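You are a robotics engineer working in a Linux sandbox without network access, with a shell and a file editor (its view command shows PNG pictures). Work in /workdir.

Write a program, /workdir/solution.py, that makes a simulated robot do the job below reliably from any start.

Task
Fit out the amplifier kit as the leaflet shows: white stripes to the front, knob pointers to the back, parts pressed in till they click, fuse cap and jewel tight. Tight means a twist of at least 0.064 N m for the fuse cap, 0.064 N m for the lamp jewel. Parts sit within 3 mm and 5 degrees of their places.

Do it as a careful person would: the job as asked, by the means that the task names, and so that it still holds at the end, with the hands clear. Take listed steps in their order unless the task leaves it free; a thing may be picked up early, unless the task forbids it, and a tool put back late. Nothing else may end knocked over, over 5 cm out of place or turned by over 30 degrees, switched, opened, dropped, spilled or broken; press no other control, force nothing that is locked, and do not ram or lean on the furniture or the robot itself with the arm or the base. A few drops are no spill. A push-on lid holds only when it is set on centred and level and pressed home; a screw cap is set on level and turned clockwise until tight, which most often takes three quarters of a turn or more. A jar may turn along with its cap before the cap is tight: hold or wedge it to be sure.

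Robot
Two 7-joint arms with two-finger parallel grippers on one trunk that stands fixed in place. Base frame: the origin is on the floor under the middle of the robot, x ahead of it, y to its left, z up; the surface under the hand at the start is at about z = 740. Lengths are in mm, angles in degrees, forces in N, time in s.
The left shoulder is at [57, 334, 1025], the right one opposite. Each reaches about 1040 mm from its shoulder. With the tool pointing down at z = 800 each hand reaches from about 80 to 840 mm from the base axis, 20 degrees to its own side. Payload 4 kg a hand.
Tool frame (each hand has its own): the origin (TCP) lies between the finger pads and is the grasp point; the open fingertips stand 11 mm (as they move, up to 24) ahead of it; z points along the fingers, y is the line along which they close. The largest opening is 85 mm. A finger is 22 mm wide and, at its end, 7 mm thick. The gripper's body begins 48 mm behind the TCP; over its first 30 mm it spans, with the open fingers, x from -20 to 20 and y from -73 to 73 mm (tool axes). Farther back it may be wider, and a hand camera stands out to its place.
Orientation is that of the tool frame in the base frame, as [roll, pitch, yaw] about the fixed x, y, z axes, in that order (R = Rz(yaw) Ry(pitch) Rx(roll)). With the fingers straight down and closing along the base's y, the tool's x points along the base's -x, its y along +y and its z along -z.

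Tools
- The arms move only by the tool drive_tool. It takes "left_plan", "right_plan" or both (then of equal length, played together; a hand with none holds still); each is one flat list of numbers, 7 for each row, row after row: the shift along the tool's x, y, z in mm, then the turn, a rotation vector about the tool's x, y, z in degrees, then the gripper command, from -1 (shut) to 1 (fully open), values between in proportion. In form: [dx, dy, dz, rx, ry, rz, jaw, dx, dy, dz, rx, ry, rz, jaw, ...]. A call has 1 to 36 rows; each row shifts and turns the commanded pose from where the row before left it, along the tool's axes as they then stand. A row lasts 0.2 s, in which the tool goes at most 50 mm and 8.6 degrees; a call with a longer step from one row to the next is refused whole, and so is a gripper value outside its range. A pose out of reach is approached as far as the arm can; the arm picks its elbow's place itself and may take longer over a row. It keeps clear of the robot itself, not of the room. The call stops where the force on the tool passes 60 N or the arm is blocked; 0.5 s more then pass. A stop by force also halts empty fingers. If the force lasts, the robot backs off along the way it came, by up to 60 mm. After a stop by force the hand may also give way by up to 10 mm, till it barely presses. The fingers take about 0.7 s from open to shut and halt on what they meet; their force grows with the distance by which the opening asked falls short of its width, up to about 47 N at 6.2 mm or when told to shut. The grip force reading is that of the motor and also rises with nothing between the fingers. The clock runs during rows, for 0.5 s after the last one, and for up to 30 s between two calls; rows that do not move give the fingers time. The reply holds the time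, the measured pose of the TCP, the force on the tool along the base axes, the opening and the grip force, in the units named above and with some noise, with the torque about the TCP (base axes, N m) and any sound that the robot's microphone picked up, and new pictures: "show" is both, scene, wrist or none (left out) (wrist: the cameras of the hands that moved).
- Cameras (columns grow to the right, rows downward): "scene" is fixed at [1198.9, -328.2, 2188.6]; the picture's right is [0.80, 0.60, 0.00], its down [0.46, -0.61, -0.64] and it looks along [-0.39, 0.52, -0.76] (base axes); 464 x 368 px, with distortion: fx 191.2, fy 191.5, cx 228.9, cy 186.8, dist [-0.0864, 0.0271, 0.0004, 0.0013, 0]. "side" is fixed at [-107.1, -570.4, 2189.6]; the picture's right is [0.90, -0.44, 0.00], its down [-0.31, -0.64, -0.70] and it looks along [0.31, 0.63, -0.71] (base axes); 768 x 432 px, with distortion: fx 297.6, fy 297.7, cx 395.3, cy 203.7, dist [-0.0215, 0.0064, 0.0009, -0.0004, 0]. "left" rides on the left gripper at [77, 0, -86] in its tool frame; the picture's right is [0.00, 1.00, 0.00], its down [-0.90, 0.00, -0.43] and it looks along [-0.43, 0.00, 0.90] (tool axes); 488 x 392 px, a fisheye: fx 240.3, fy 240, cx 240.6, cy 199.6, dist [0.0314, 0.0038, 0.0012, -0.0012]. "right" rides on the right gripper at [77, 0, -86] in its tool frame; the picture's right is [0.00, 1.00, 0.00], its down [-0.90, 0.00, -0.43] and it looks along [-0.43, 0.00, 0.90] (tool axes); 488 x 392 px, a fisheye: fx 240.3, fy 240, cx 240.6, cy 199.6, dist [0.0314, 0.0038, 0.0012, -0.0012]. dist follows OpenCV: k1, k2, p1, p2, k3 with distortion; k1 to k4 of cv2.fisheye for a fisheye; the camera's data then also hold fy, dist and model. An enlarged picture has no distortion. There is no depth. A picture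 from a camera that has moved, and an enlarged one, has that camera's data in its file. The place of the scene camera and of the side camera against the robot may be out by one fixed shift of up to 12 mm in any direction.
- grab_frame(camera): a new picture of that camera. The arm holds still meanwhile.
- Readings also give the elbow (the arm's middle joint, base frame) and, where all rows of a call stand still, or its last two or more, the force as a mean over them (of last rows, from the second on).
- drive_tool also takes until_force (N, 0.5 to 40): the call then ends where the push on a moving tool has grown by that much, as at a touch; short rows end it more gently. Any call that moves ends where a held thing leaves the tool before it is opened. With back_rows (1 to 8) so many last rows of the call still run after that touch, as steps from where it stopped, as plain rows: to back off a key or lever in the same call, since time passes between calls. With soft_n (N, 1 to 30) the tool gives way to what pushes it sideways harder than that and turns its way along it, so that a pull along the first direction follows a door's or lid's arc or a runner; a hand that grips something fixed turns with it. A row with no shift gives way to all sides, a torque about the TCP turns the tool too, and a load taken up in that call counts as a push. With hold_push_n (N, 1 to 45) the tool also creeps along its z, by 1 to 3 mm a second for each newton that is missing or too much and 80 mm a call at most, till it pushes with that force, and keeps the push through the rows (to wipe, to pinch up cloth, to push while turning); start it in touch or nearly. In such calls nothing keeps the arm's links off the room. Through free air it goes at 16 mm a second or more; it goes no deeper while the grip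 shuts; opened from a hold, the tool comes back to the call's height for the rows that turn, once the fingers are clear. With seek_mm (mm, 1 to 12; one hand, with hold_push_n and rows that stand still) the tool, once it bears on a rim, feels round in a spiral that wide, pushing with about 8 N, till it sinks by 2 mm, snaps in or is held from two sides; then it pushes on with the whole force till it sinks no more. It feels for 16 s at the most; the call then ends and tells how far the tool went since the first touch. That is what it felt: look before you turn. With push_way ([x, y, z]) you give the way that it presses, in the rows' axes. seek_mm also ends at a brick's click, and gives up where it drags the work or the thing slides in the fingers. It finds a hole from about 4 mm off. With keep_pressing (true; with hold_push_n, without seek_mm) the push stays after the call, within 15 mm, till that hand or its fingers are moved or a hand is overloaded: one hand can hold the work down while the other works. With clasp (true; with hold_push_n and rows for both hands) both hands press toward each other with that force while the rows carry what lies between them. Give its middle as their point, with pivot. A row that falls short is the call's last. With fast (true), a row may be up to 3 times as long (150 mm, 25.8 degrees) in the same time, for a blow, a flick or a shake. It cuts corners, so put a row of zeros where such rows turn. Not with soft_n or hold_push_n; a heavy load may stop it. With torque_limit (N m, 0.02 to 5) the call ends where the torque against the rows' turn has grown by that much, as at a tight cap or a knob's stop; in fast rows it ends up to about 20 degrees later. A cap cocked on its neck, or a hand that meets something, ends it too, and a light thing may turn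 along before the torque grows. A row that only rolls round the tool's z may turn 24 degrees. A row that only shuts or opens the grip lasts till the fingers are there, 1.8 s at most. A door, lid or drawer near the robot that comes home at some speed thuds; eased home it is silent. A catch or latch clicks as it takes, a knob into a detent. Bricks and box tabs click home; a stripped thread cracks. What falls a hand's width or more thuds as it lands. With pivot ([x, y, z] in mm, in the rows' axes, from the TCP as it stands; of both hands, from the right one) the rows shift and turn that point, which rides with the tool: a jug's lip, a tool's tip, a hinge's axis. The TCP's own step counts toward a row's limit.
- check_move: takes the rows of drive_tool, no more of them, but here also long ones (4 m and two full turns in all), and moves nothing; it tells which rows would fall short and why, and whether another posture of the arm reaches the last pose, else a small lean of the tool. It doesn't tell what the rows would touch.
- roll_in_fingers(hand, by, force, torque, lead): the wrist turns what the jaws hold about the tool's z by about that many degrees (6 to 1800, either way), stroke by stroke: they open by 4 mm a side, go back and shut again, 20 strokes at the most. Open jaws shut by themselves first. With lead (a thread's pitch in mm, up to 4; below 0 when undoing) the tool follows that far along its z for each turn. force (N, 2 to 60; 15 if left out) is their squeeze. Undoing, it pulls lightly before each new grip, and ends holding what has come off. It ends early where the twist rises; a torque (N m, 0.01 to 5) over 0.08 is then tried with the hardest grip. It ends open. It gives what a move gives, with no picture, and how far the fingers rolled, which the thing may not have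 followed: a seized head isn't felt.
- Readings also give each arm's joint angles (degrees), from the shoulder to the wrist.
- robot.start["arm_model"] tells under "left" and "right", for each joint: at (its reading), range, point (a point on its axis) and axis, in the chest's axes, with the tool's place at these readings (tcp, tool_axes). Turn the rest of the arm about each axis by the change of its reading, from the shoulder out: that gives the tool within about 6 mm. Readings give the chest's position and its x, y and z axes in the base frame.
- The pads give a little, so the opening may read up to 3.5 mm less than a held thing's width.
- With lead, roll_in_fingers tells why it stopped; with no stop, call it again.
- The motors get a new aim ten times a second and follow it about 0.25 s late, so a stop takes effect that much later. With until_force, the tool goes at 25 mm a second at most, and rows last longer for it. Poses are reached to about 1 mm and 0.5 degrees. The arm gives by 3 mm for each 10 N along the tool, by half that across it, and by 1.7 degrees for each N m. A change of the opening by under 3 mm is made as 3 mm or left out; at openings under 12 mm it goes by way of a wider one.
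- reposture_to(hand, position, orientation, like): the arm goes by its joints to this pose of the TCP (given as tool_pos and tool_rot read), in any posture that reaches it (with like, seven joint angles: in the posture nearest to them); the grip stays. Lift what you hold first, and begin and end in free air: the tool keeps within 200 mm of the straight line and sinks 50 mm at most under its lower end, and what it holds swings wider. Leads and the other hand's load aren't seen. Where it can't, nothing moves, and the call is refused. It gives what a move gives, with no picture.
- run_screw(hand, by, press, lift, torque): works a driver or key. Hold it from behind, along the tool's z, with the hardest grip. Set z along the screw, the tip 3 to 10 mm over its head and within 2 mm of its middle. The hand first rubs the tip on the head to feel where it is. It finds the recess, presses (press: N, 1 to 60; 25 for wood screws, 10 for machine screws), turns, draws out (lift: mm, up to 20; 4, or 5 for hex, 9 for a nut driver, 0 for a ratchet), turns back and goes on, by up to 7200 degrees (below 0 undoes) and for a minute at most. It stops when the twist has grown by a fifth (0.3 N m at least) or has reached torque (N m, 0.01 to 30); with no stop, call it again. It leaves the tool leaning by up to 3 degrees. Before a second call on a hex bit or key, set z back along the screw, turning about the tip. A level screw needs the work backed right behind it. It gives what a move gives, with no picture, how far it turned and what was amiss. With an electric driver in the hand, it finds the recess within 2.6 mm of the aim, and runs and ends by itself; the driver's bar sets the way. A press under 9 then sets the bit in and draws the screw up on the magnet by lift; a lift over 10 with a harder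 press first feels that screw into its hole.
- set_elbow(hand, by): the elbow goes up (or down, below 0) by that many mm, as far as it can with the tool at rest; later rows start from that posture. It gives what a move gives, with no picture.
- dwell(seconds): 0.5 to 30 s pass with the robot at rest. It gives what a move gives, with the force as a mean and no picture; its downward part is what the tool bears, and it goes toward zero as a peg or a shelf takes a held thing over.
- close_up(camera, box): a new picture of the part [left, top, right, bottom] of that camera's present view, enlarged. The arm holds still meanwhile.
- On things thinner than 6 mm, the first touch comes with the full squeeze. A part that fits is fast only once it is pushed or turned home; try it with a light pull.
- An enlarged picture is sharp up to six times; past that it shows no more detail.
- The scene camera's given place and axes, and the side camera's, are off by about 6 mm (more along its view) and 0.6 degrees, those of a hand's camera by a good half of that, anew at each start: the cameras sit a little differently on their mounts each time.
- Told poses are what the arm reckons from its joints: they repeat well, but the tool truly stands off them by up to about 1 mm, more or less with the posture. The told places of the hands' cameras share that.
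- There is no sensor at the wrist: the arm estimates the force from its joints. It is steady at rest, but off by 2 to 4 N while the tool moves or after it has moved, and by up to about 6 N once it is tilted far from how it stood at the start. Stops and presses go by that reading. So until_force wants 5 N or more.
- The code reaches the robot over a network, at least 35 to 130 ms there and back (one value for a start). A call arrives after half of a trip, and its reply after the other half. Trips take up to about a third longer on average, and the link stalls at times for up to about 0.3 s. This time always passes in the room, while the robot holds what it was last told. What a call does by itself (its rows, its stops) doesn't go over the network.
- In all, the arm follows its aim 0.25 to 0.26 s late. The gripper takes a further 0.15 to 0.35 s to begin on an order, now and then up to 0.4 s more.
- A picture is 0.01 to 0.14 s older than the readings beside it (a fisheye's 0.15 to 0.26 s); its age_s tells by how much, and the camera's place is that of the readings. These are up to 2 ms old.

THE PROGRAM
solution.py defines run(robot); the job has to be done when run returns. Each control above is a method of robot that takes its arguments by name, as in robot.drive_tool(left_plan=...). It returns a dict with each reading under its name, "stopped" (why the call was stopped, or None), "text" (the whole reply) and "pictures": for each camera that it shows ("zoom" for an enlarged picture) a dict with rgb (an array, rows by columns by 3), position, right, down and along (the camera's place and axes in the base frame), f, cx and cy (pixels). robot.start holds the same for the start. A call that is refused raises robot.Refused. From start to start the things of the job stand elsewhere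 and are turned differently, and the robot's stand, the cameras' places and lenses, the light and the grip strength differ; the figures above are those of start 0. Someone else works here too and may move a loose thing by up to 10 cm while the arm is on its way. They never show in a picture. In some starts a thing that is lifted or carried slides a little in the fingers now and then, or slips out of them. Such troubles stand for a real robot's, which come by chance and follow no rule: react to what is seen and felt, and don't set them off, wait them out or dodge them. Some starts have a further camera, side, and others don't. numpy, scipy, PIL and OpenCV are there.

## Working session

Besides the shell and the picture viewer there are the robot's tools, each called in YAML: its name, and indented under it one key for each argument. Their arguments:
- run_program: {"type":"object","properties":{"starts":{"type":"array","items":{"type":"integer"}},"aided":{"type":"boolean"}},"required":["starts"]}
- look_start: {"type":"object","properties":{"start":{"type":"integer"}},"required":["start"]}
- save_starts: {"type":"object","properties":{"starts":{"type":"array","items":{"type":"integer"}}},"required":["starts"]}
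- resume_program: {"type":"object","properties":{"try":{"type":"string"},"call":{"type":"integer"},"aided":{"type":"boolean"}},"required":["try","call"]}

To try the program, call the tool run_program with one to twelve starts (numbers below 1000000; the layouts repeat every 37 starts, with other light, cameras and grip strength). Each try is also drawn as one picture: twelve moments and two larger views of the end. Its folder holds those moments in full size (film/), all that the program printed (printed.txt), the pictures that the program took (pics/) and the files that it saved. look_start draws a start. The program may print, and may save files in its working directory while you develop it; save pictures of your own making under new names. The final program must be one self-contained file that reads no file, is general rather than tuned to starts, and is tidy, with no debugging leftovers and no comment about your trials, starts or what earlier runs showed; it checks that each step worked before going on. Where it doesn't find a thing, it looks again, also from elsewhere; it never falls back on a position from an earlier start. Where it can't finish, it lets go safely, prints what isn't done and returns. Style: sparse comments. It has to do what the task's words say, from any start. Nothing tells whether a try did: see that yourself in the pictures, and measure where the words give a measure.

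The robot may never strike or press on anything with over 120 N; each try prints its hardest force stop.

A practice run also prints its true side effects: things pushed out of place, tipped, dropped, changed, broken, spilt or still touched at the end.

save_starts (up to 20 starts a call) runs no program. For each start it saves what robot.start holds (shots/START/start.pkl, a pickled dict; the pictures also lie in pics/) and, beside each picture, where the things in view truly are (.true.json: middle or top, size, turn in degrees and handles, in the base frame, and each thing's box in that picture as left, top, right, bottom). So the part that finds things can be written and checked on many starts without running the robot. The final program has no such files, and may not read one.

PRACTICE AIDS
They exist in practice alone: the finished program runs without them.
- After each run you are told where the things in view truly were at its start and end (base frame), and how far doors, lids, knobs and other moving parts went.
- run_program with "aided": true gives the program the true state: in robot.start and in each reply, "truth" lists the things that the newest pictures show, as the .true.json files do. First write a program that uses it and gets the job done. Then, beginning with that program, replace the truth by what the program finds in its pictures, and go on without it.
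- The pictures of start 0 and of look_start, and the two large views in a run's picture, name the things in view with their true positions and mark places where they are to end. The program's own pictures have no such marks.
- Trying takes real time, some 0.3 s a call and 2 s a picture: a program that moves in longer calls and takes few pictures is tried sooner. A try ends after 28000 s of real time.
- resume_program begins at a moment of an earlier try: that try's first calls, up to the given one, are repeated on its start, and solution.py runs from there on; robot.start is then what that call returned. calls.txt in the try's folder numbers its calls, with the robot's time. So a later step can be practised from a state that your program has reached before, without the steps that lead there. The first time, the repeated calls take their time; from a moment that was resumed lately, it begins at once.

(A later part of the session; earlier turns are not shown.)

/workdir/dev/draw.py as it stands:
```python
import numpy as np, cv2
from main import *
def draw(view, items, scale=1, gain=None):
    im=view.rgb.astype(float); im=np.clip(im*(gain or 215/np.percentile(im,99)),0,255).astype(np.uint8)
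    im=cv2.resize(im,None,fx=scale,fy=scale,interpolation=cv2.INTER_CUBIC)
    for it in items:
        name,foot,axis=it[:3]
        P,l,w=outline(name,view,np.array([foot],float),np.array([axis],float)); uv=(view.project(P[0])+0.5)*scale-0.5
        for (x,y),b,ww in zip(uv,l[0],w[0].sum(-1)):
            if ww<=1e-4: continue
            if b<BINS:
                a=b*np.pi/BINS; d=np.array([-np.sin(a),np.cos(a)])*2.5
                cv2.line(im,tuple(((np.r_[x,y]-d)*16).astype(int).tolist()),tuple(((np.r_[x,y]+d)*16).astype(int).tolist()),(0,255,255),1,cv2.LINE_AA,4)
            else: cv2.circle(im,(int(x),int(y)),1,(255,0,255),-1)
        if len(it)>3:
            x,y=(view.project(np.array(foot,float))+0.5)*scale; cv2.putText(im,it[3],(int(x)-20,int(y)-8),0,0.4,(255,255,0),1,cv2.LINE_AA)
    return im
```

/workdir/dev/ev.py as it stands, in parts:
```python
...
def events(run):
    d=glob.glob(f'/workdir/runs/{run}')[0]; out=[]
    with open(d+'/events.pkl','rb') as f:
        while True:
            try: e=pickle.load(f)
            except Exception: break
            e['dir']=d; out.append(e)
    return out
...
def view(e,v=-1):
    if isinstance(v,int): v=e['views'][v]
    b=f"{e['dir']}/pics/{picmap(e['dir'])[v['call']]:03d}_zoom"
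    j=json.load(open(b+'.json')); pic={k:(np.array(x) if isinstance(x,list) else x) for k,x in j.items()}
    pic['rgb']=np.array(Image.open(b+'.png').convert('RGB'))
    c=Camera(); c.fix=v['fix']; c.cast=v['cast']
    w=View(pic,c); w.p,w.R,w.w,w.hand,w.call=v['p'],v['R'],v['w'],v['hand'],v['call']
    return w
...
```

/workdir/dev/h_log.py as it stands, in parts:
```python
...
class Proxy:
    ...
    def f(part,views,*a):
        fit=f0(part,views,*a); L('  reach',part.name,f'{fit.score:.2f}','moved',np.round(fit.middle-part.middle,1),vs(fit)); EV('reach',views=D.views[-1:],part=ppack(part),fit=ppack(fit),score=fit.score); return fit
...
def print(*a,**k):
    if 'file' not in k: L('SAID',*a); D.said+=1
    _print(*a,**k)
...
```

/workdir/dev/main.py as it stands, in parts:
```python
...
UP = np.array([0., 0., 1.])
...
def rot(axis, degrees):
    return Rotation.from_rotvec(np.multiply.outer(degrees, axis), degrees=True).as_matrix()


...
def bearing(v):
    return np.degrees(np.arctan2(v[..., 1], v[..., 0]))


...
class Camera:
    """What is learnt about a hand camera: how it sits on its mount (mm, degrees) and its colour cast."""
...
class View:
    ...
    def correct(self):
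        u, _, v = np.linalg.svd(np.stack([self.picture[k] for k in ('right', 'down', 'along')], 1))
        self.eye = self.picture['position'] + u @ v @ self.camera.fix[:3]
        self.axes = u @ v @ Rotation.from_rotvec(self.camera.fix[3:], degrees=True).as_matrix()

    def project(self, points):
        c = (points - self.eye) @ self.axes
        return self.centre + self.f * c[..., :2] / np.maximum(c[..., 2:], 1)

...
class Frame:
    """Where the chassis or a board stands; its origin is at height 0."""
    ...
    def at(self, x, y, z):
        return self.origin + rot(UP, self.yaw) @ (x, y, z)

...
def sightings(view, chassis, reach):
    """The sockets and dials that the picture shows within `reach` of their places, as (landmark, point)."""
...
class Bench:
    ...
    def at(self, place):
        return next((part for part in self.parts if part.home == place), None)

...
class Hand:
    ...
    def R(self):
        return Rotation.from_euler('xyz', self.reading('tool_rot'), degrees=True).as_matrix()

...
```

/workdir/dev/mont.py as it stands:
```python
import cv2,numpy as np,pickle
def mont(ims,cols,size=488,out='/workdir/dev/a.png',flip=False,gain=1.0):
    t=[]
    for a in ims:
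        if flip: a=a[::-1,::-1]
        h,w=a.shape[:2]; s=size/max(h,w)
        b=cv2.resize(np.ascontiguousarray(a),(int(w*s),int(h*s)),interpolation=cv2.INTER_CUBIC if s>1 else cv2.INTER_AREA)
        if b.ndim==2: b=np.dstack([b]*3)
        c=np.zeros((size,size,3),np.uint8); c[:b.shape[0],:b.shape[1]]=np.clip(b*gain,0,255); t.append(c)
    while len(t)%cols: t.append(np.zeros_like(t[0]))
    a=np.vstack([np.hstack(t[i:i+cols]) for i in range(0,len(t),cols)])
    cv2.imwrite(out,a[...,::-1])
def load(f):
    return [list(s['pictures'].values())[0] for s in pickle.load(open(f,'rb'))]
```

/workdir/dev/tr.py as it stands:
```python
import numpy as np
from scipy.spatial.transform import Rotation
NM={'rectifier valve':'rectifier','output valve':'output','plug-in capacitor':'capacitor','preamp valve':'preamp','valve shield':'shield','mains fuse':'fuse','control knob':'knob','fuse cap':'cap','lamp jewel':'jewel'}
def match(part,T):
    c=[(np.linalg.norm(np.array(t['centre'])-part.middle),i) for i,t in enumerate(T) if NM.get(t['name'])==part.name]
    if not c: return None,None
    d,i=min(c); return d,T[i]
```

```bash
cd /workdir; cat src/c_find.py
```

```text
# ---------------------------------------------------------------- finding things

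@dataclass
class Frame:
    """Where the chassis or a board stands; its origin is at height 0."""
    origin: np.ndarray
    yaw: float

    def at(self, x, y, z):
        return self.origin + rot(UP, self.yaw) @ (x, y, z)

    def covers(self, points, half):
        return (abs((points - self.origin) @ rot(UP, self.yaw))[..., :2] < half).all(-1)


def best_of(name, views, foot, axis, shifts, spread):
    """For each pose, its best score and the foot that gave it."""
    n = 10000 // len(shifts)
    scores = np.concatenate([agreement(name, views, foot[i:i + n], axis[i:i + n], shifts, spread)
                             for i in range(0, len(foot), n)])
    return scores.max(1), foot + shifts[scores.argmax(1)]


def refine(name, views, foot, axis, steps, turn=0., pitch=0., rise=0.):
    """Coarse-to-fine search round a pose; `turn` and `pitch` are degrees, `rise` mm, for each mm of step."""
    half = KINDS[name].length / 2 if name in KINDS else 0
    level = unit(np.cross(axis, UP)) if abs(axis[2]) < 0.9 else heading(0.)
    score = 0
    for step in steps:
        around, five = step * np.arange(-3, 4), step * np.arange(-2, 3)
        turns = grid(five * turn if turn else [0], five * pitch if pitch else [0])
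        axes = rot(unit(np.cross(level, axis)), turns[:, 0]) @ rot(level, turns[:, 1]) @ axis
        feet = foot + half * (axis - axes)
        scores, feet = best_of(name, views, feet, axes, grid(around, around, five * rise if rise else [0]), step)
        k = scores.argmax()
        score, foot, axis = scores[k], feet[k], axes[k]
    return score, foot, axis


def refit(name, views, frame, steps=(4, 2, 1, 0.4)):
    score, origin, axis = refine(name, views, frame.origin, heading(frame.yaw), steps, turn=0.5)
    return score, Frame(origin, bearing(axis))


def find_frames(name, views, width, period):
    """The likeliest places of the chassis or a board, as (score, frame), the best first."""
    poses = grid(np.arange(430, 751, 80), np.arange(-width, width + 1, 80), [0], np.arange(0, period, 5))
    around = np.arange(-36, 40, 8)
    scores, feet = best_of(name, views, poses[:, :3], heading(poses[:, 3]), grid(around, around, [0]), 4.5)
    found = []
    for _ in range(8):
        k = scores.argmax()
        found.append(refit(name, views, Frame(feet[k], poses[k, 3]), (3, 1.5, 0.6)))
        scores[(np.linalg.norm(feet - feet[k], axis=1) < 30) & (abs(wrap(poses[:, 3] - poses[k, 3])) < 90)] = 0
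    return sorted(found, key=lambda fit: -fit[0])


def holes_of(block):
    return np.array([block.at(x, y, BLOCK_TOP - SPIGOT) for x, y in PITCH * grid((-1, 0, 1), (-1, 0, 1))])


def find_boards(views):
    """The tray, known by its rim, and the block, known by the valves in it, with the lower of their scores."""
    def filled(frame):
        scores = [best_of(name, views, holes_of(frame), np.tile(UP, (9, 1)), grid((-2, 0, 2), (-2, 0, 2), [0]), 1)[0]
                  for name in KINDS if KINDS[name].plug]
        return np.sort(np.max(scores, 0))[-5:].mean()
    found = find_frames('block', views, 560, 90)
    score, tray = max((refit('tray', views, frame, (2, 1, 0.5)) for _, frame in found), key=lambda fit: fit[0])
    blocks = [((score + filled(frame)) / 2 * (np.linalg.norm(frame.origin - tray.origin) > 180), frame)
              for score, frame in found]
    other, block = max(blocks, key=lambda fit: fit[0])
    return min(score, other), block, tray


FINE = 0.25


def dots(angles, radius, size, inner, outer):
    g = np.arange(-outer, outer + FINE / 2, FINE)
    x, y = np.meshgrid(g, g)
    distance = np.min([np.hypot(x - a, y - b) for a, b, _ in radius * heading(angles)], 0)
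    mask = (np.hypot(x, y) > inner) & (np.hypot(x, y) < outer) & ~((abs(x) < 3) & (y < 0) & (y > -7.5))
    return ramp(distance, size + 0.4, size - 0.4).astype(np.float32), mask.astype(np.float32)


PIN_HOLES, DIAL = dots(np.arange(22.5, 360, 45), 8.73, 1.7, 6, 11.5), dots(np.arange(-45, 226, 27), 16.4, 1.1, 14, 19)
LANDMARKS = [(x, y, SOCKET_TOP) for x, y in SOCKETS] + [(x, y, DECK) for _, x, y in STEPS[-1]]


def sightings(view, chassis, reach):
    """The sockets and dials that the picture shows within `reach` of their places, as (landmark, point)."""
    found = []
    for landmark in LANDMARKS:
        (template, mask), sign = (PIN_HOLES, -1) if landmark[2] == SOCKET_TOP else (DIAL, 1)
        middle = chassis.at(*landmark)
        if not view.sees(middle + 16 * heading(np.arange(0., 360, 45))).all():
            continue
        patch = view.plan(middle, len(template) // 2 * FINE + reach, FINE, chassis.yaw)[..., 0].astype(np.float32)
        match = np.nan_to_num(sign * cv2.matchTemplate(patch, template, cv2.TM_CCOEFF_NORMED, mask=mask), posinf=0)
        j, i = np.unravel_index(match.argmax(), match.shape)
        if 0.62 < match[j, i] <= 1 and min(i, j) > 0 and max(i, j) < len(match) - 1:
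            x, y = ((k + 0.5 * (a - c) / (a - 2 * b + c - 1e-9)) * FINE - reach
                    for k, (a, b, c) in ((i, match[j, i - 1:i + 2]), (j, match[j - 1:j + 2, i])))
            found.append((landmark, chassis.at(landmark[0] + x, landmark[1] + y, landmark[2])))
    return found


def adjust(views, chassis, reach, cameras=()):
    """Fits the chassis, and the mounts of those cameras, to the landmarks; also tells how many were seen."""
    seen = [(view, [(mark, view.project(point)) for mark, point in sightings(view, chassis, reach)]) for view in views]
    seen = [(view, *map(np.array, zip(*marks))) for view, marks in seen if marks]
    count = sum(len(marks) for _, marks, _ in seen)
    if count < 3:
        return chassis, count

    def misses(x):
        for camera, fix in zip(cameras, x[3:].reshape(-1, 6)):
            camera.fix = fix.copy()
        for view in views:
            view.correct()
        out = [x[3:] * np.tile([0.05, 0.05, 0.05, 0.4, 0.4, 0.4], len(cameras))]
        for view, marks, pixels in seen:
            points = np.r_[x[:2], 0] + marks @ rot(UP, x[2]).T
            size = np.linalg.norm(points - view.eye, axis=1, keepdims=True) / view.f
            out.append(((view.project(points) - pixels) * size).ravel())
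        return np.concatenate(out)
    x = np.concatenate([chassis.origin[:2], [chassis.yaw], *(camera.fix for camera in cameras)])
    x = least_squares(misses, x, loss='cauchy', f_scale=reach / 10).x
    misses(x)
    return Frame(np.r_[x[:2], 0], x[2]), count


@dataclass(eq=False)
class Part:
    name: str
    foot: np.ndarray            # middle of its lower end
    axis: np.ndarray
    mark: np.ndarray = None     # the way its stripe faces; for a knob, away from its pointer
    home: tuple = None          # the place on the chassis at which it sits
    fast: bool = False          # pressed or screwed home
    score: float = 0.           # how well pictures bore its pose out; 0 while that is in doubt
    failures: tuple = ()        # tool poses at which a grip on it did not work

    @property
    def kind(self):
        return KINDS[self.name]

    @property
    def upright(self):
        return self.axis[2] > 0.9

    @property
    def lying(self):
        return abs(self.axis[2]) < 0.9

    @property
    def middle(self):
        return self.foot + self.axis * self.kind.length / 2

    @property
    def top(self):
        return self.foot + self.axis * self.kind.length

    @property
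    def frame(self):
        """Its axes: toward its mark if that is known, else upward or ahead; sideways; along it."""
        x = self.mark if self.mark is not None else UP if self.lying else heading(0.)
        y = unit(np.cross(self.axis, x))
        return np.stack([np.cross(y, self.axis), y, self.axis], 1)

    def moved(self, p, R):
        return replace(self, foot=p + R @ self.foot, axis=R @ self.axis, mark=R @ self.frame[:, 0])

    def obstacles(self):
        if not self.upright and not self.lying:
            return reversed_part(self).obstacles()
        if self.upright:
            steps = [(self.kind.walls[-1][3], self.kind.length)]
            steps += [(r0, z1 if r1 == r0 else (z0 + z1) / 2) for z0, r0, z1, r1, _ in self.kind.walls
                      if r0 > steps[0][0] + 0.5]
            return [(*(self.foot + z * self.axis)[:2], 0, 0, 0, r, self.foot[2] + z) for r, z in steps]
        top = self.middle[2] + abs(self.axis[2]) * self.kind.length / 2 + self.kind.radius
        return [(*self.middle[:2], bearing(self.axis), self.kind.length / 2, self.kind.radius, 0, top)]

    def overlaps(self, other):
        if self.upright and other.home and COVERS.get(self.name) == other.name:
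            return False
        a, b = (p.foot + np.outer(np.linspace(0.2, 0.8, 5) * p.kind.length, p.axis) for p in (self, other))
        return np.linalg.norm(a[:, None] - b, axis=-1).min() < 0.8 * (self.kind.radius + other.kind.radius)


def laid(name, point, yaw):
    """The part lying on a level surface, with its middle over the point."""
    height, slope = KINDS[name].rest
    axis = unit(heading(yaw) + slope * UP)
    return Part(name, point + height * UP - axis * KINDS[name].length / 2, axis)


def score_of(part, views):
    return agreement(part.name, views, part.foot[None], part.axis[None], np.zeros((1, 3)), 0.5)[0, 0]


def fitted(part, views, steps, free=False):
    """The part where the pictures show it, scored; if `free`, its height and slope are sought too."""
    turn = 2.5 * part.lying
    _, foot, axis = refine(part.name, views, part.foot, part.axis, steps, turn, turn * free, free)
    part = replace(part, foot=foot, axis=axis)
    return replace(part, score=score_of(part, views))


def reversed_part(part):
    return replace(part, foot=part.top, axis=-part.axis)


def looks_like_top(part, view):
    """Above 0 if the part's upper end looks like a top: the shield's is a light plate with a hole, the cap's plain."""
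    circle, logs = heading(np.arange(0., 360, 10)), view.logs(12)
    shifts = grid([0], np.arange(-2, 2.1, 0.5), np.arange(-4, 4.1, 0.25))
    inner, outer, plate = (view.sample(part.top + (shifts[:, None] + radius * circle) @ part.frame.T, logs)
                           for radius in (7, 9, 12.5))
    ring = np.percentile(np.linalg.norm(outer - inner, axis=-1), 25, axis=1).max()
    if part.name == 'cap':
        return 0.22 - ring
    return max(ring - 0.15, 0) + np.median(plate.mean(-1)) - np.median(logs.mean(-1)) + 0.4


def centroid(values, weights, cut):
    weights = np.maximum(weights - cut * weights.max(-1, keepdims=True), 0) + 1e-9
    return weights @ values / weights.sum(-1)


def centred(part, view):
    """The plug, shifted across the line of sight till the edges of its base lie evenly on either side."""
    low, radius, high = part.kind.walls[0][:3]
    side, across = unit(np.cross(part.axis, view.eye - part.foot)), np.arange(-radius - 5, radius + 5.05, 0.1)
    strip = part.foot + np.arange(low - 20, high - 2, 0.5)[:, None, None] * part.axis + across[:, None] * side
    edges = np.linalg.norm(np.gradient(view.sample(strip, view.logs(12)), axis=1), axis=-1)
    edges = (edges * ramp(abs(across), radius - 12, radius - 10)).astype(np.float32)
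    match = cv2.matchTemplate(np.pad(edges, ((0, 0), (60, 60))), edges[:, ::-1].copy(), cv2.TM_CCORR)[0]
    return replace(part, foot=part.foot + side * centroid(np.linspace(-3, 3, 121), match - match.min(), 0.7))


def read_mark(part, view):
    """The contrast of the part's stripe or pointer in the picture, and the way that its mark then faces."""
    part, angles = centred(part, view) if part.kind.plug else part, np.arange(0., 360, 0.5)
    out, round_it = heading(angles) @ part.frame.T, heading(angles + 90) @ part.frame.T
    blue = cv2.GaussianBlur(np.log(view.rgb[..., 2] + np.float32(12)), (0, 0), 0.7)
    if part.kind.plug:
        low, radius, high = part.kind.walls[0][:3]
        line = part.foot + np.linspace(low + 2, high - 2, 9)[:, None, None] * part.axis + (radius + 0.4) * out
        shown, half = out @ unit(np.cross(part.axis, np.cross(view.eye - part.foot, part.axis))) > 0.4, 1.5
    else:
        line = part.top - np.linspace(4, 9, 9)[:, None, None] * out
        shown, half, blue = True, 1., -blue
    left, *middle, right = (view.sample(line + k * half * round_it, blue) for k in (-2.2, -0.5, 0, 0.5, 2.2))
    contrast = np.median(np.mean(middle, 0) - np.maximum(left, right), 0) * shown * view.sees(line[4], 3)
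    k = contrast.argmax()
    mark = unit(centroid(out, contrast * (abs(wrap(angles - angles[k])) < 15), 0.4))
    if part.name == 'knob':
        radii, across = np.arange(1.5, 8.1, 0.25), np.arange(-5, 5.05, 0.1)
        bar = np.interp(abs(across[30:-30]), (0, 0.8, 1.4, 2), (1, 1, -1.3, -1.3)).astype(np.float32)
        for _ in range(2):
            side = np.cross(part.axis, mark)
            strip = view.sample(part.top - radii[:, None, None] * mark + across[:, None] * side, blue)
            middles = centroid(across[20:-20], cv2.matchTemplate(strip, bar[None] - bar.mean(), cv2.TM_CCORR), 0.5)
            mark = unit(mark - theilslopes(middles, radii)[0] * side)
    return contrast[k], mark


def marks_seen(part, views):
    """Plain readings of the part's mark, as (degrees by which a stripe was seen from aside, mark), the best first."""
    readings = [(view, *read_mark(part, view)) for view in views]
    return sorted(((abs(wrap(bearing(mark) - bearing(view.eye - part.foot))) if part.kind.plug else -contrast, mark)
                   for view, contrast, mark in readings if contrast > 0.28), key=lambda reading: reading[0])


def clear_mark(part, views, within):
    return next((mark for aside, mark in marks_seen(part, views) if aside < within), None)


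class Bench:
    """What is known of the things on the table."""

    def __init__(self):
        self.chassis = self.block = self.tray = self.stand = None
        self.back = 740.
        self.parts = []

    def at(self, place):
        return next((part for part in self.parts if part.home == place), None)

    def target(self, place):
        name, x, y = place
        return Part(name, self.chassis.at(x, y, KINDS[name].seat), UP, heading(self.chassis.yaw - 90), place, score=1)

    def follow(self, name, frame, least):
        """Takes the chassis or a board, with what is on it, to be at the frame if that is `least` or more away."""
        was = getattr(self, name)
        turn = wrap(frame.yaw - was.yaw) if name == 'chassis' else (frame.yaw - was.yaw + 45) % 90 - 45
        R = rot(UP, turn)
        shift = frame.origin - R @ was.origin
        if np.linalg.norm(frame.origin - was.origin) + abs(turn) * 2 < least:
            return False
        for part in self.parts:
            if was.covers(part.middle, HALVES[name]):
                part.foot, part.axis = shift + R @ part.foot, R @ part.axis
                part.mark = None if part.mark is None else R @ part.mark
        if name == 'tray':
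            self.stand = Frame(shift + R @ self.stand.origin, self.stand.yaw + turn)
        setattr(self, name, Frame(frame.origin, was.yaw + turn))
        return True

    def level(self, points):
        return np.select([getattr(self, name).covers(points, half) for name, half in HALVES.items()],
                         [DECK, BLOCK_TOP, TRAY_FLOOR], TABLE)

    def depth(self, goal):
        """How far a part sinks from the rim of that place."""
        if goal.home:
            return goal.kind.rim - goal.kind.seat
        return SPIGOT * (goal.upright and (goal.name == 'fuse' or goal.foot[2] < self.level(goal.foot) - 6))

    def obstacles(self, but=None):
        """Rows of (x, y, yaw, half length, half width, corner radius, top); the leaflet slopes up behind the kit."""
        rows = [(self.back + 500 + 20 * k, 0, 0, 500, 2000, 0, TABLE + 35 * (k + 1)) for k in range(9)]
        if self.tray is None:
            return rows + [(0, 0, 0, 2000, 2000, 0, 870)]
        rows.append((0, 0, 0, 2000, 2000, 0, TABLE))
        boxes = [(self.chassis, 0, 0, 200, 100, 0, DECK), (self.block, 0, 0, BOARD, BOARD, 0, BLOCK_TOP),
                 (self.tray, 0, 0, BOARD, BOARD, 0, TRAY_FLOOR)]
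        for s in (-1, 1):
            boxes += [(self.chassis, s * 160, 70, 36, 27, 0, 858), (self.chassis, s * 162, -70, 0, 0, 8, 812),
                      (self.tray, s * (BOARD - RIM / 2), 0, RIM / 2, BOARD, 0, TRAY_RIM),
                      (self.tray, 0, s * (BOARD - RIM / 2), BOARD, RIM / 2, 0, TRAY_RIM)]
        boxes += [(self.chassis, x, y, 0, 0, 16 if z > DECK else 3, SOCKET_TOP) for x, y, z in LANDMARKS]
        if self.stand is not None:
            boxes.append((self.stand, 0, 0, 12, 12, 0, STAND_TOP))
        rows += [(*frame.at(x, y, 0)[:2], frame.yaw, *size) for frame, x, y, *size in boxes]
        return rows + [row for part in self.parts if part is not but for row in part.obstacles()]

    def mark_back(self):
        """Notes how far back the kit reaches."""
        corners = [getattr(self, name).at(*corner, 0)[0]
                   for name, half in HALVES.items() for corner in half * grid((-1, 1), (-1, 1))]
        ends = [max(part.foot[0], 2 * part.middle[0] - part.foot[0]) + part.kind.radius for part in self.parts]
        self.back = max(self.back, max(corners) + 25, *np.add(ends, 5))

    def guesses(self, name, views, middle, half, lying, count):
        """The best matches for a part that stands or lies within `half` of the middle, on whatever is there."""
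        kind = KINDS[name]
        tiles = middle * (1, 1, 0) + grid(*(np.arange(-h, h + 1, 32) for h in np.broadcast_to(half, 2)), [0])
        tiles = tiles[tiles[:, 0] < self.back + 48]
        levels = self.level(tiles[:, None] + grid((-15, 15), (-15, 15), [0]))
        spots = np.unique((tiles[:, None] + levels[..., None] * UP).reshape(-1, 3), axis=0)
        if not len(spots):
            return []
        axes = heading(np.arange(0., 360, 15)) if lying else UP[None]
        axis, foot = np.tile(axes, (len(spots), 1)), np.repeat(spots, len(axes), 0)
        level = foot[:, 2].copy()
        if lying:
            foot = foot + UP * kind.radius - axis * kind.length / 2
        elif kind.plug:
            foot[level == BLOCK_TOP] -= SPIGOT * UP
        step = 4 if lying and name != 'fuse' else 2
        around = np.arange(step / 2 - 16, 16, step)
        scores, feet = best_of(name, views, foot, axis, grid(around, around, [0]), 0.55 * step)
        middles = feet + axis * kind.length / 2
        scores[self.level(middles) != level] = 0
        found = []
        while len(found) < count and scores.max() > 0.15:
            k = scores.argmax()
            score, foot, way = refine(name, views, feet[k], axis[k], (1.5, 0.6), turn=3 * lying, pitch=1.5 * lying)
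            found.append(Part(name, foot, way, score=score))
            scores[(np.linalg.norm(middles - middles[k], axis=1) < 20) & (axis @ axis[k] > -0.5)] = 0
        return found

    def settled(self, guess, views):
        """The pose and score of a guessed part, from close pictures of it."""
        name, steps = guess.name, (3, 1.5, 0.6, 0.3)
        starts = [guess if guess.upright else reversed_part(guess)]
        if starts[0].foot[2] > self.level(guess.middle) + 4 and not guess.home:
            starts.append(Part(name, np.r_[guess.middle[:2], self.level(guess.middle)], UP))
        if guess.lying:
            starts = [laid(name, np.r_[part.middle[:2], self.level(part.middle)], bearing(part.axis) + turn)
                      for part in [guess] + self.guesses(name, views, guess.middle, 16, True, 1) for turn in (0, 180)]
        fits = [(fitted(start, views, steps), 0) for start in starts]
        for start in starts:    # it may rest on something
            fit = fitted(start, views, steps, True)
            if fit.middle[2] > start.middle[2] + 4:
                fits.append((fit, 0.15))
        part = max(fits, key=lambda fit: fit[0].score - fit[1])[0]
        if part.lying:    # a long straight edge fits as well further along
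            part.score -= 0.5 * max(score_of(replace(part, foot=part.foot + k * part.kind.length * part.axis), views)
                                    for k in (-0.7, 0.7))
        return replace(part, mark=None, failures=guess.failures)

    def in_holes(self, name, views):
        places = holes_of(self.block) if KINDS[name].plug else [self.stand.at(0, 0, TRAY_FLOOR)] * (name == 'fuse')
        fits = [refine(name, views, place, UP, (0.6, 0.3)) for place in places]
        return [Part(name, foot, UP, score=score) for score, foot, _ in fits]

    def find_stand(self, views):
        """The fuse's little block stands in a corner of the tray."""
        fits = [refit('stand', views, Frame(self.tray.at(x, y, 0), self.tray.yaw), (1.5, 0.5))
                for x, y in PITCH * grid((-1, 1), (-1, 1))]
        self.stand = max(fits, key=lambda fit: fit[0])[1]

    def missing(self):
        return [name for name, kind in KINDS.items() if sum(p.name == name for p in self.parts) < kind.count]

    def admit(self, guesses, least):
        for part in sorted(guesses, key=lambda p: -p.score):
            if part.score >= least and part.name in self.missing() and not any(map(part.overlaps, self.parts)):
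                part.home = next((place for place in PLACES if place[0] == part.name and part.upright
                                  and np.linalg.norm(part.foot - self.target(place).foot) < 6), None)
                part.fast = part.fast and bool(part.home)
                self.parts.append(part)

    def candidates(self, names, views, middle, half, count):
        found = [part for name in names for part in self.in_holes(name, views)]
        found += [part for name in names for lying in (False, True)
                  for part in self.guesses(name, views, middle, half, lying, count)]
        return sorted(found, key=lambda part: -part.score)
```

```bash
cd /workdir/dev; cat > t43.py <<'EOF'
from ev import *
for run in sys.argv[1:]:
    E=events(run); S=[e for e in E if e['kind']=='survey'][0]
    ch=Frame(*S['frames'][0]); print(run,ch.origin.round(1),round(ch.yaw,2),[f[0].round(2) for f in S['fixes']])
    V=[]
    for v in S['views']:
        v=dict(v,fix=S['fixes'][v['hand']][0]); V.append(view(S,v))
    for w in V:
        s=sightings(w,ch,8)
        if s:
            m=np.array([p-ch.at(*k) for k,p in s])
            print('  ',w.call,'LR'[w.hand],'n',len(s),'miss',np.median(m,0)[:2].round(1),'sd',m.std(0)[:2].round(1),'yaw',round(bearing(w.R[:,0])),'dist',round(np.linalg.norm(w.eye-ch.at(0,0,811))),'f',round(w.f))
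EOF
python t43.py 038_start69 038_start66 038_start61 2>&1 | cut -c1-200
```

```text
038_start69 [515.9 -21.5   0. ] -130.09 [array([-0.44,  1.77,  3.74,  0.12, -0.27,  0.17]), array([ 0.64,  0.02, -1.24, -0.19, -0.35, -0.18])]
   13 L n 4 miss [0.3 0.4] sd [0.1 0.2] yaw 125 dist 427 f 311
   19 L n 10 miss [-0.1 -0. ] sd [0.1 0.1] yaw 74 dist 288 f 311
   22 L n 8 miss [ 0.  -0.1] sd [0.1 0.1] yaw 82 dist 310 f 311
   36 R n 2 miss [-0.3 -0.7] sd [0.3 0.1] yaw -93 dist 397 f 311
   39 R n 13 miss [ 0.2 -0. ] sd [0.1 0.1] yaw -80 dist 300 f 311
   42 R n 11 miss [-0.5  0.3] sd [0.2 0.3] yaw -100 dist 289 f 311
   46 R n 8 miss [-0.8  2.1] sd [0.3 0.3] yaw -145 dist 296 f 527
   50 R n 10 miss [ 0.1 -0. ] sd [0.1 0.1] yaw -58 dist 206 f 334
   53 R n 8 miss [3.  0.7] sd [0.2 0.2] yaw 67 dist 195 f 327
   65 L n 11 miss [-0.1 -0.3] sd [0.1 0.1] yaw 142 dist 258 f 499
   69 L n 10 miss [0.  0.2] sd [0.1 0.1] yaw 74 dist 187 f 324
   72 L n 12 miss [-0.2 -0.1] sd [0.1 0.1] yaw -67 dist 191 f 330
038_start66 [527.3 -25.8   0. ] -91.71 [array([ 3.06, -2.12,  2.97, -0.2 ,  0.04,  0.22]), array([ 0.57,  1.47, 13.1 ,  0.18, -0.1 ,  0.1 ])]
   13 L n 2 miss [0.2 0.1] sd [0. 0.] yaw 125 dist 433 f 311
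   19 L n 10 miss [-0.1 -0. ] sd [0.1 0.1] yaw 74 dist 292 f 311
   22 L n 6 miss [0.1 0.3] sd [0.1 0.1] yaw 82 dist 311 f 311
   33 R n 1 miss [ 0.6 -0.3] sd [0. 0.] yaw -96 dist 397 f 311
   36 R n 3 miss [-0.  -0.3] sd [0.1 0.1] yaw -93 dist 382 f 311
   39 R n 12 miss [0.1 0.2] sd [0.1 0.1] yaw -80 dist 289 f 311
   42 R n 12 miss [-0.4  0.1] sd [0.2 0.2] yaw -100 dist 272 f 311
   46 R n 8 miss [-1.1  0.4] sd [0.1 0.1] yaw -144 dist 270 f 525
   50 R n 10 miss [0.1 0. ] sd [0.1 0.1] yaw -58 dist 195 f 332
   53 R n 9 miss [0.6 1.5] sd [0.1 0.2] yaw 67 dist 184 f 328
   66 L n 8 miss [-0.2 -0.2] sd [0.1 0. ] yaw 142 dist 268 f 502
   70 L n 9 miss [ 0.3 -0.3] sd [0.1 0.1] yaw 74 dist 204 f 326
   73 L n 9 miss [ 0.1 -0.1] sd [0.1 0.1] yaw -67 dist 191 f 330
038_start61 [546.4  80.6   0. ] -102.4 [array([ 0.25, -0.93,  6.96,  0.21, -0.19,  0.1 ]), array([ 1.73, -1.82,  3.4 ,  0.17, -0.45,  0.16])]
   13 L n 7 miss [0.  0.4] sd [0.  0.1] yaw 125 dist 348 f 311
   16 L n 3 miss [ 0.1 -0.2] sd [0.1 0. ] yaw 105 dist 338 f 311
   19 L n 11 miss [-0.1  0. ] sd [0.1 0. ] yaw 74 dist 275 f 311
   22 L n 10 miss [-0.  0.] sd [0. 0.] yaw 82 dist 279 f 311
   39 R n 12 miss [0.2 0.1] sd [0.2 0.2] yaw -80 dist 337 f 311
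   42 R n 11 miss [-0.1  0.1] sd [0.1 0.2] yaw -100 dist 318 f 311
   46 R n 8 miss [-0.9  0.9] sd [0.2 0.2] yaw -144 dist 281 f 525
   50 R n 9 miss [1.  0.5] sd [0.1 0.2] yaw -58 dist 203 f 333
   53 R n 9 miss [1.3 2.6] sd [0.1 0.1] yaw 67 dist 189 f 328
   65 L n 9 miss [ 0.1 -0.2] sd [0. 0.] yaw 153 dist 266 f 505
   69 L n 8 miss [-0.1 -0.1] sd [0.1 0.1] yaw 74 dist 203 f 328
   72 L n 9 miss [-0.1 -0.1] sd [0.1 0.1] yaw -67 dist 190 f 329
```

```bash
cd /workdir/dev; cat > t44.py <<'EOF'
from ev import *
import main
def ba(V,cams,ch,reach,loss,fs,prior=(0.05,0.4)):
    seen=[(v,[(m,v.project(p)) for m,p in sightings(v,ch,reach)]) for v in V]
    seen=[(v,*map(np.array,zip(*m))) for v,m in seen if m]
    def res(x,split=False):
        for c,f in zip(cams,x[3:].reshape(-1,6)): c.fix=f.copy()
        for v in V: v.correct()
        out=[x[3:]*np.tile([prior[0]]*3+[prior[1]]*3,2)]
        for v,m,px in seen:
            P=np.r_[x[:2],0]+m@rot(UP,x[2]).T
            out.append(((v.project(P)-px)*np.linalg.norm(P-v.eye,axis=1,keepdims=True)/v.f).ravel())
        return out if split else np.concatenate(out)
    x=np.concatenate([ch.origin[:2],[ch.yaw],*(c.fix for c in cams)])
    r=least_squares(res,x,loss=loss,f_scale=fs); x=r.x; o=res(x,True)
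    return Frame(np.r_[x[:2],0],x[2]),[('LR'[s[0].hand],round(float(np.sqrt((k**2).mean()*2)),1)) for s,k in zip(seen,o[1:])],r.nfev
for run in sys.argv[1:]:
    E=events(run); S=[e for e in E if e['kind']=='survey'][0]
    ch=Frame(*S['frames'][0]); cams=[Camera(),Camera()]; V=[view(S,v) for v in S['views']]
    for w in V:
        w.camera=cams[w.hand]; w.correct()
    print(run,ch.origin.round(1),round(ch.yaw,2),[f[0].round(2) for f in S['fixes']])
    for reach,loss,fs in ((8,'linear',1),(3,'linear',1),(3,'cauchy',0.3)):
        ch,o,n=ba(V,cams,ch,reach,loss,fs); print('  ',loss,ch.origin.round(1),round(ch.yaw,2),cams[1].fix.round(2),' '.join(f'{a}{b}' for a,b in o),n)
EOF
python t44.py 038_start69 038_start66 038_start61 038_start58 038_start64 2>&1 | cut -c1-220
```

```text
038_start69 [515.9 -21.5   0. ] -130.09 [array([-0.44,  1.77,  3.74,  0.12, -0.27,  0.17]), array([ 0.64,  0.02, -1.24, -0.19, -0.35, -0.18])]
   linear [516.3 -21.    0. ] -130.05 [-2.1   1.04 -0.95 -0.07 -0.01 -0.1 ] L0.6 L0.4 L0.5 R0.8 R0.6 R0.3 R1.2 R1.1 R1.3 L0.8 L0.5 L1.1 4
   linear [516.3 -21.    0. ] -130.05 [-2.11  1.04 -0.95 -0.07 -0.01 -0.1 ] L0.6 L0.4 L0.5 R0.8 R0.6 R0.3 R1.2 R1.1 R1.3 L0.8 L0.5 L1.1 3
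   cauchy [515.9 -21.5   0. ] -130.09 [ 0.64  0.03 -1.24 -0.19 -0.35 -0.18] L0.5 L0.2 L0.1 R0.8 R0.3 R0.7 R2.3 R0.2 R3.8 L0.3 L0.4 L0.3 15
038_start66 [527.3 -25.8   0. ] -91.71 [array([ 3.06, -2.12,  2.97, -0.2 ,  0.04,  0.22]), array([ 0.57,  1.47, 13.1 ,  0.18, -0.1 ,  0.1 ])]
   linear [527.3 -25.5   0. ] -91.7 [-0.12  2.29 13.16  0.27  0.01  0.13] L0.4 L0.2 L0.3 R0.8 R0.3 R0.4 R0.3 R0.8 R0.5 R1.0 L0.5 L0.5 L0.4 5
   linear [527.2 -25.3   0. ] -91.73 [-0.11  2.4  13.54  0.26  0.03  0.1 ] L0.3 L0.3 L0.4 R1.0 R0.3 R0.4 R0.3 R0.5 R0.5 R0.8 L0.7 L0.7 L0.8 4
   cauchy [527.1 -24.9   0. ] -91.69 [-0.37  1.88 13.3   0.08  0.08  0.12] L0.2 L0.2 L0.2 R0.7 R0.2 R0.3 R0.1 R0.3 R0.2 R0.3 L1.4 L0.4 L2.4 10
038_start61 [546.4  80.6   0. ] -102.4 [array([ 0.25, -0.93,  6.96,  0.21, -0.19,  0.1 ]), array([ 1.73, -1.82,  3.4 ,  0.17, -0.45,  0.16])]
   linear [546.6  81.3   0. ] -102.33 [ 2.12  0.29  4.01  0.43 -0.54  0.05] L0.6 L0.3 L0.4 L0.5 R0.5 R0.5 R0.7 R1.1 R1.4 L0.8 L0.8 L1.3 5
   linear [546.6  81.3   0. ] -102.33 [ 2.12  0.29  4.01  0.43 -0.54  0.04] L0.6 L0.3 L0.4 L0.5 R0.5 R0.5 R0.7 R1.1 R1.4 L0.8 L0.8 L1.3 5
   cauchy [546.4  80.6   0. ] -102.4 [ 1.73 -1.82  3.4   0.17 -0.45  0.16] L0.4 L0.3 L0.1 L0.1 R0.4 R0.3 R1.3 R1.2 R3.9 L0.2 L0.2 L0.2 15
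038_start58 [ 507.8 -152.2    0. ] 175.52 [array([ 0.79, -2.11, -2.02, -0.08,  0.29,  0.27]), array([ 0.13,  0.19, -1.59, -0.15, -0.11, -0.06])]
   linear [ 508.  -152.2    0. ] 175.57 [-1.03  0.44 -1.4  -0.08  0.07 -0.03] L0.8 L0.6 R0.3 R0.5 R0.3 R0.6 R0.5 R0.8 R0.8 L0.8 L0.2 L0.5 4
   linear [ 508.  -152.2    0. ] 175.57 [-1.03  0.44 -1.4  -0.08  0.07 -0.03] L0.8 L0.6 R0.3 R0.5 R0.4 R0.6 R0.5 R0.8 R0.8 L0.8 L0.2 L0.5 4
   cauchy [ 507.8 -152.2    0. ] 175.52 [ 0.13  0.19 -1.58 -0.15 -0.11 -0.06] L1.1 L0.4 R0.3 R0.6 R0.3 R0.9 R0.2 R0.7 R1.6 L0.6 L0.1 L0.2 11
038_start64 [583.6  28.1   0. ] -177.6 [array([-1.22,  4.49, -1.66,  0.01,  0.4 ,  0.03]), array([-1.38,  2.14,  1.47, -0.14, -0.08, -0.33])]
   linear [583.6  28.5   0. ] -177.61 [-1.46  3.37  1.77  0.03 -0.09 -0.32] L0.3 L0.2 L0.3 R0.2 R0.2 R0.3 R0.6 R0.7 L0.3 L0.5 L0.7 4
   linear [583.6  28.5   0. ] -177.62 [-1.51  3.5   1.69  0.06 -0.07 -0.33] L0.3 L0.2 L0.3 R0.2 R0.2 R0.4 R0.6 R0.7 L0.3 L0.4 L0.7 5
   cauchy [583.6  28.1   0. ] -177.61 [-1.38  2.14  1.47 -0.14 -0.08 -0.33] L0.2 L0.1 L0.2 R0.2 R0.2 R0.7 R0.4 R1.9 L0.1 L0.1 L0.3 9
```

```bash
cd /workdir/dev; cat > t45.py <<'EOF'
from ev import *
def ba(V,cams,ch,reach,loss,fs,off,w=0.1):
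    seen=[(v,[(m,v.project(p)) for m,p in sightings(v,ch,reach)]) for v in V]
    seen=[(v,*map(np.array,zip(*m))) for v,m in seen if m]
    def res(x,split=False):
        for c,f in zip(cams,x[3:15].reshape(-1,6)): c.fix=f.copy()
        for v in V: v.correct()
        out=[np.r_[x[3:15]*np.tile([0.05]*3+[0.4]*3,2),w*x[15:]]]
        for v,m,px in seen:
            P=np.r_[x[:2],0]+m@rot(UP,x[2]).T+np.r_[x[15:],0]*(0.5-v.hand)
            out.append(((v.project(P)-px)*np.linalg.norm(P-v.eye,axis=1,keepdims=True)/v.f).ravel())
        return out if split else np.concatenate(out)
    x=np.concatenate([ch.origin[:2],[ch.yaw],*(c.fix for c in cams),off])
    r=least_squares(res,x,loss=loss,f_scale=fs); x=r.x; o=res(x,True)
    return Frame(np.r_[x[:2],0],x[2]),[('LR'[s[0].hand],round(float(np.sqrt((k**2).mean()*2)),1)) for s,k in zip(seen,o[1:])],x[15:]
def calib(run):
    E=events(run); S=[e for e in E if e['kind']=='survey'][0]
    ch=Frame(*S['frames'][0]); cams=[Camera(),Camera()]; V=[view(S,v) for v in S['views']]
    for w in V:
        w.camera=cams[w.hand]; w.correct()
    off=np.zeros(2)
    for reach,loss,fs in ((8,'soft_l1',0.8),(4,'soft_l1',0.3)):
        ch,o,off=ba(V,cams,ch,reach,loss,fs,off)
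    return E,ch,cams,off,o
if __name__=='__main__':
  for run in sys.argv[1:]:
    E,ch,cams,off,o=calib(run)
    print(run,ch.origin.round(1),round(ch.yaw,2),off.round(1),cams[1].fix.round(1),' '.join(f'{a}{b}' for a,b in o))
    out=[[],[]]
    for e in E:
        if e['kind']=='aim' and e['views']:
            w=view(e); w.camera=cams[w.hand]; w.correct(); s=sightings(w,ch,5)
            if s: out[w.hand].append(np.mean([p-ch.at(*k) for k,p in s],0)[:2]-off*(0.5-w.hand))
    for h in (0,1): print('    ','LR'[h],' '.join(f'({a:.1f},{b:.1f})' for a,b in out[h][-12:]))
EOF
python t45.py 038_start69 038_start66 038_start61 038_start58 038_start64 038_start70 037_start11 2>&1 | cut -c1-220
```

```text
038_start69 [516.5 -20.9   0. ] -130.12 [-1.4 -1.2] [-1.8 -0.9 -1.6 -0.6 -0.2 -0. ] L0.4 L0.2 L0.1 R0.4 R0.3 R0.3 R0.3 R0.2 R0.3 L0.3 L0.4 L0.2
     L (0.2,-0.1) (0.4,0.1) (-0.0,-0.2) (0.2,-0.1) (0.0,-0.2) (0.0,-0.3) (0.2,-0.5) (0.1,-0.5) (-0.1,-0.5) (-0.0,-0.4)
     R (-0.6,0.3) (-0.1,-0.0) (0.1,-0.0) (-0.4,-0.2) (0.0,-0.0) (-0.3,-0.0) (-0.5,0.2) (-0.2,0.3) (-0.3,0.1) (-0.2,0.0) (-0.4,-0.1)
038_start66 [527.2 -25.3   0. ] -91.65 [ 0.4 -1.1] [-0.6  1.9 13.3  0.1  0.1  0.1] L0.5 L0.2 L0.3 R0.5 R0.1 R0.3 R0.2 R0.2 R0.2 R0.3 L0.2 L0.3 L0.1
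     L (0.2,-0.1) (-0.2,-0.3) (0.1,-0.5) (0.3,-0.0) (0.4,-0.1) (-0.2,-0.1) (0.3,-0.3) (0.2,-0.2) (0.1,-0.2) (-0.3,-0.2) (-0.0,0.0)
     R (-0.3,0.0) (0.2,0.1) (0.1,-0.1) (-0.0,0.0) (0.1,0.1) (0.2,0.0) (-0.2,0.3) (0.5,0.3) (0.2,0.1) (0.5,0.0) (0.3,0.2) (0.3,-0.3)
038_start61 [546.7  81.4   0. ] -102.42 [-0.6 -1.7] [ 1.6 -0.9  3.5  0.1 -0.5  0.2] L0.4 L0.3 L0.2 L0.1 R0.1 R0.1 R0.3 R0.2 R0.2 L0.2 L0.2 L0.1
     L (0.1,-0.2) (0.3,-0.1) (0.4,-0.3) (-0.1,-0.3) (-0.6,0.0) (0.0,-0.3) (0.2,-0.4) (-0.1,-0.5) (0.3,-0.5)
     R (0.1,-0.1) (-0.0,-0.2) (-0.3,-0.3) (-0.0,-0.1) (-0.2,-0.1) (0.0,-0.3) (-0.2,-0.0) (0.4,0.2) (-0.2,-0.3) (0.1,-0.0) (0.0,-0.1)
038_start58 [ 508.  -152.3    0. ] 175.52 [-0.9  0. ] [-0.5  0.2 -1.5 -0.1 -0.1 -0.1] L0.7 L0.3 R0.2 R0.5 R0.2 R0.5 R0.8 R0.4 R0.2 L0.4 L0.3 L0.3
     L (0.3,-0.0) (0.1,-0.2) (0.4,-0.3) (-0.1,0.0) (0.2,-0.1) (0.1,-0.0) (-0.2,-0.0) (0.0,-0.2) (0.4,-0.1)
     R (0.2,-0.4) (0.4,0.3) (0.4,0.3) (0.4,0.4) (0.7,0.7) (0.5,-0.2) (0.4,-0.3) (0.6,-0.3) (0.7,-0.2) (0.7,-0.0) (0.9,0.2)
038_start64 [583.6  28.5   0. ] -177.61 [-0.1 -0.9] [-2.   3.   1.4 -0.1  0.  -0.3] L0.1 L0.1 L0.2 R0.1 R0.1 R0.1 R0.2 R0.2 L0.1 L0.1 L0.1
     L (-0.0,-0.0) (-0.1,-0.2) (-0.4,-0.1) (-0.1,0.0) (0.2,-0.3) (0.1,-0.0) (0.3,-0.2) (0.2,-0.0) (-0.2,-0.1) (-0.3,-0.9) (0.6,0.7)
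     R (-0.1,-0.1) (-0.1,0.2) (-0.0,-0.1) (-0.2,-0.3) (0.7,0.0) (-0.1,-0.3) (0.1,0.2) (0.4,0.0)
038_start70 [571.6 -79.2   0. ] -93.74 [-0.4  0.7] [-0.2  1.8 -5.  -0.3  0.1  0. ] L0.2 L0.1 L0.2 R0.1 R0.2 R0.2 R0.1 R0.2 R0.2 R0.1 L0.1 L0.1 L0.1
     L (0.2,-0.0) (0.4,-0.0) (0.1,0.2) (0.2,-0.1) (0.3,0.2) (0.1,0.3) (0.2,0.1) (-0.1,0.0)
     R (0.1,-0.3) (0.1,-0.2) (0.2,-0.2) (0.2,-0.5) (-0.1,-0.4) (-0.0,-0.3) (0.2,-0.4) (0.3,0.1) (0.2,-0.2) (-0.1,-0.4) (0.3,-0.3) (0.3,0.1)
037_start11 [519.1  74.2   0. ] 6.87 [1.5 0.6] [ 4.1 -0.1 -1.2 -0.1 -0.2 -0.3] L0.1 L0.2 L0.1 L0.2 R0.1 R0.3 R0.3 R0.1 R0.1 L0.1 L0.1 L0.1
     L (0.0,0.1) (0.2,-0.1) (0.0,-0.2) (0.4,-0.3) (-0.0,-0.3) (0.2,0.2) (0.2,-0.0) (0.0,-0.1) (0.3,-0.0) (0.1,-0.1)
     R (-0.0,-0.2) (0.0,0.2) (0.0,0.3) (0.1,0.2) (-0.1,0.8) (0.1,0.3) (-0.4,0.8) (-0.4,0.2) (-0.1,0.4) (-0.1,0.5) (-0.4,0.3)
```

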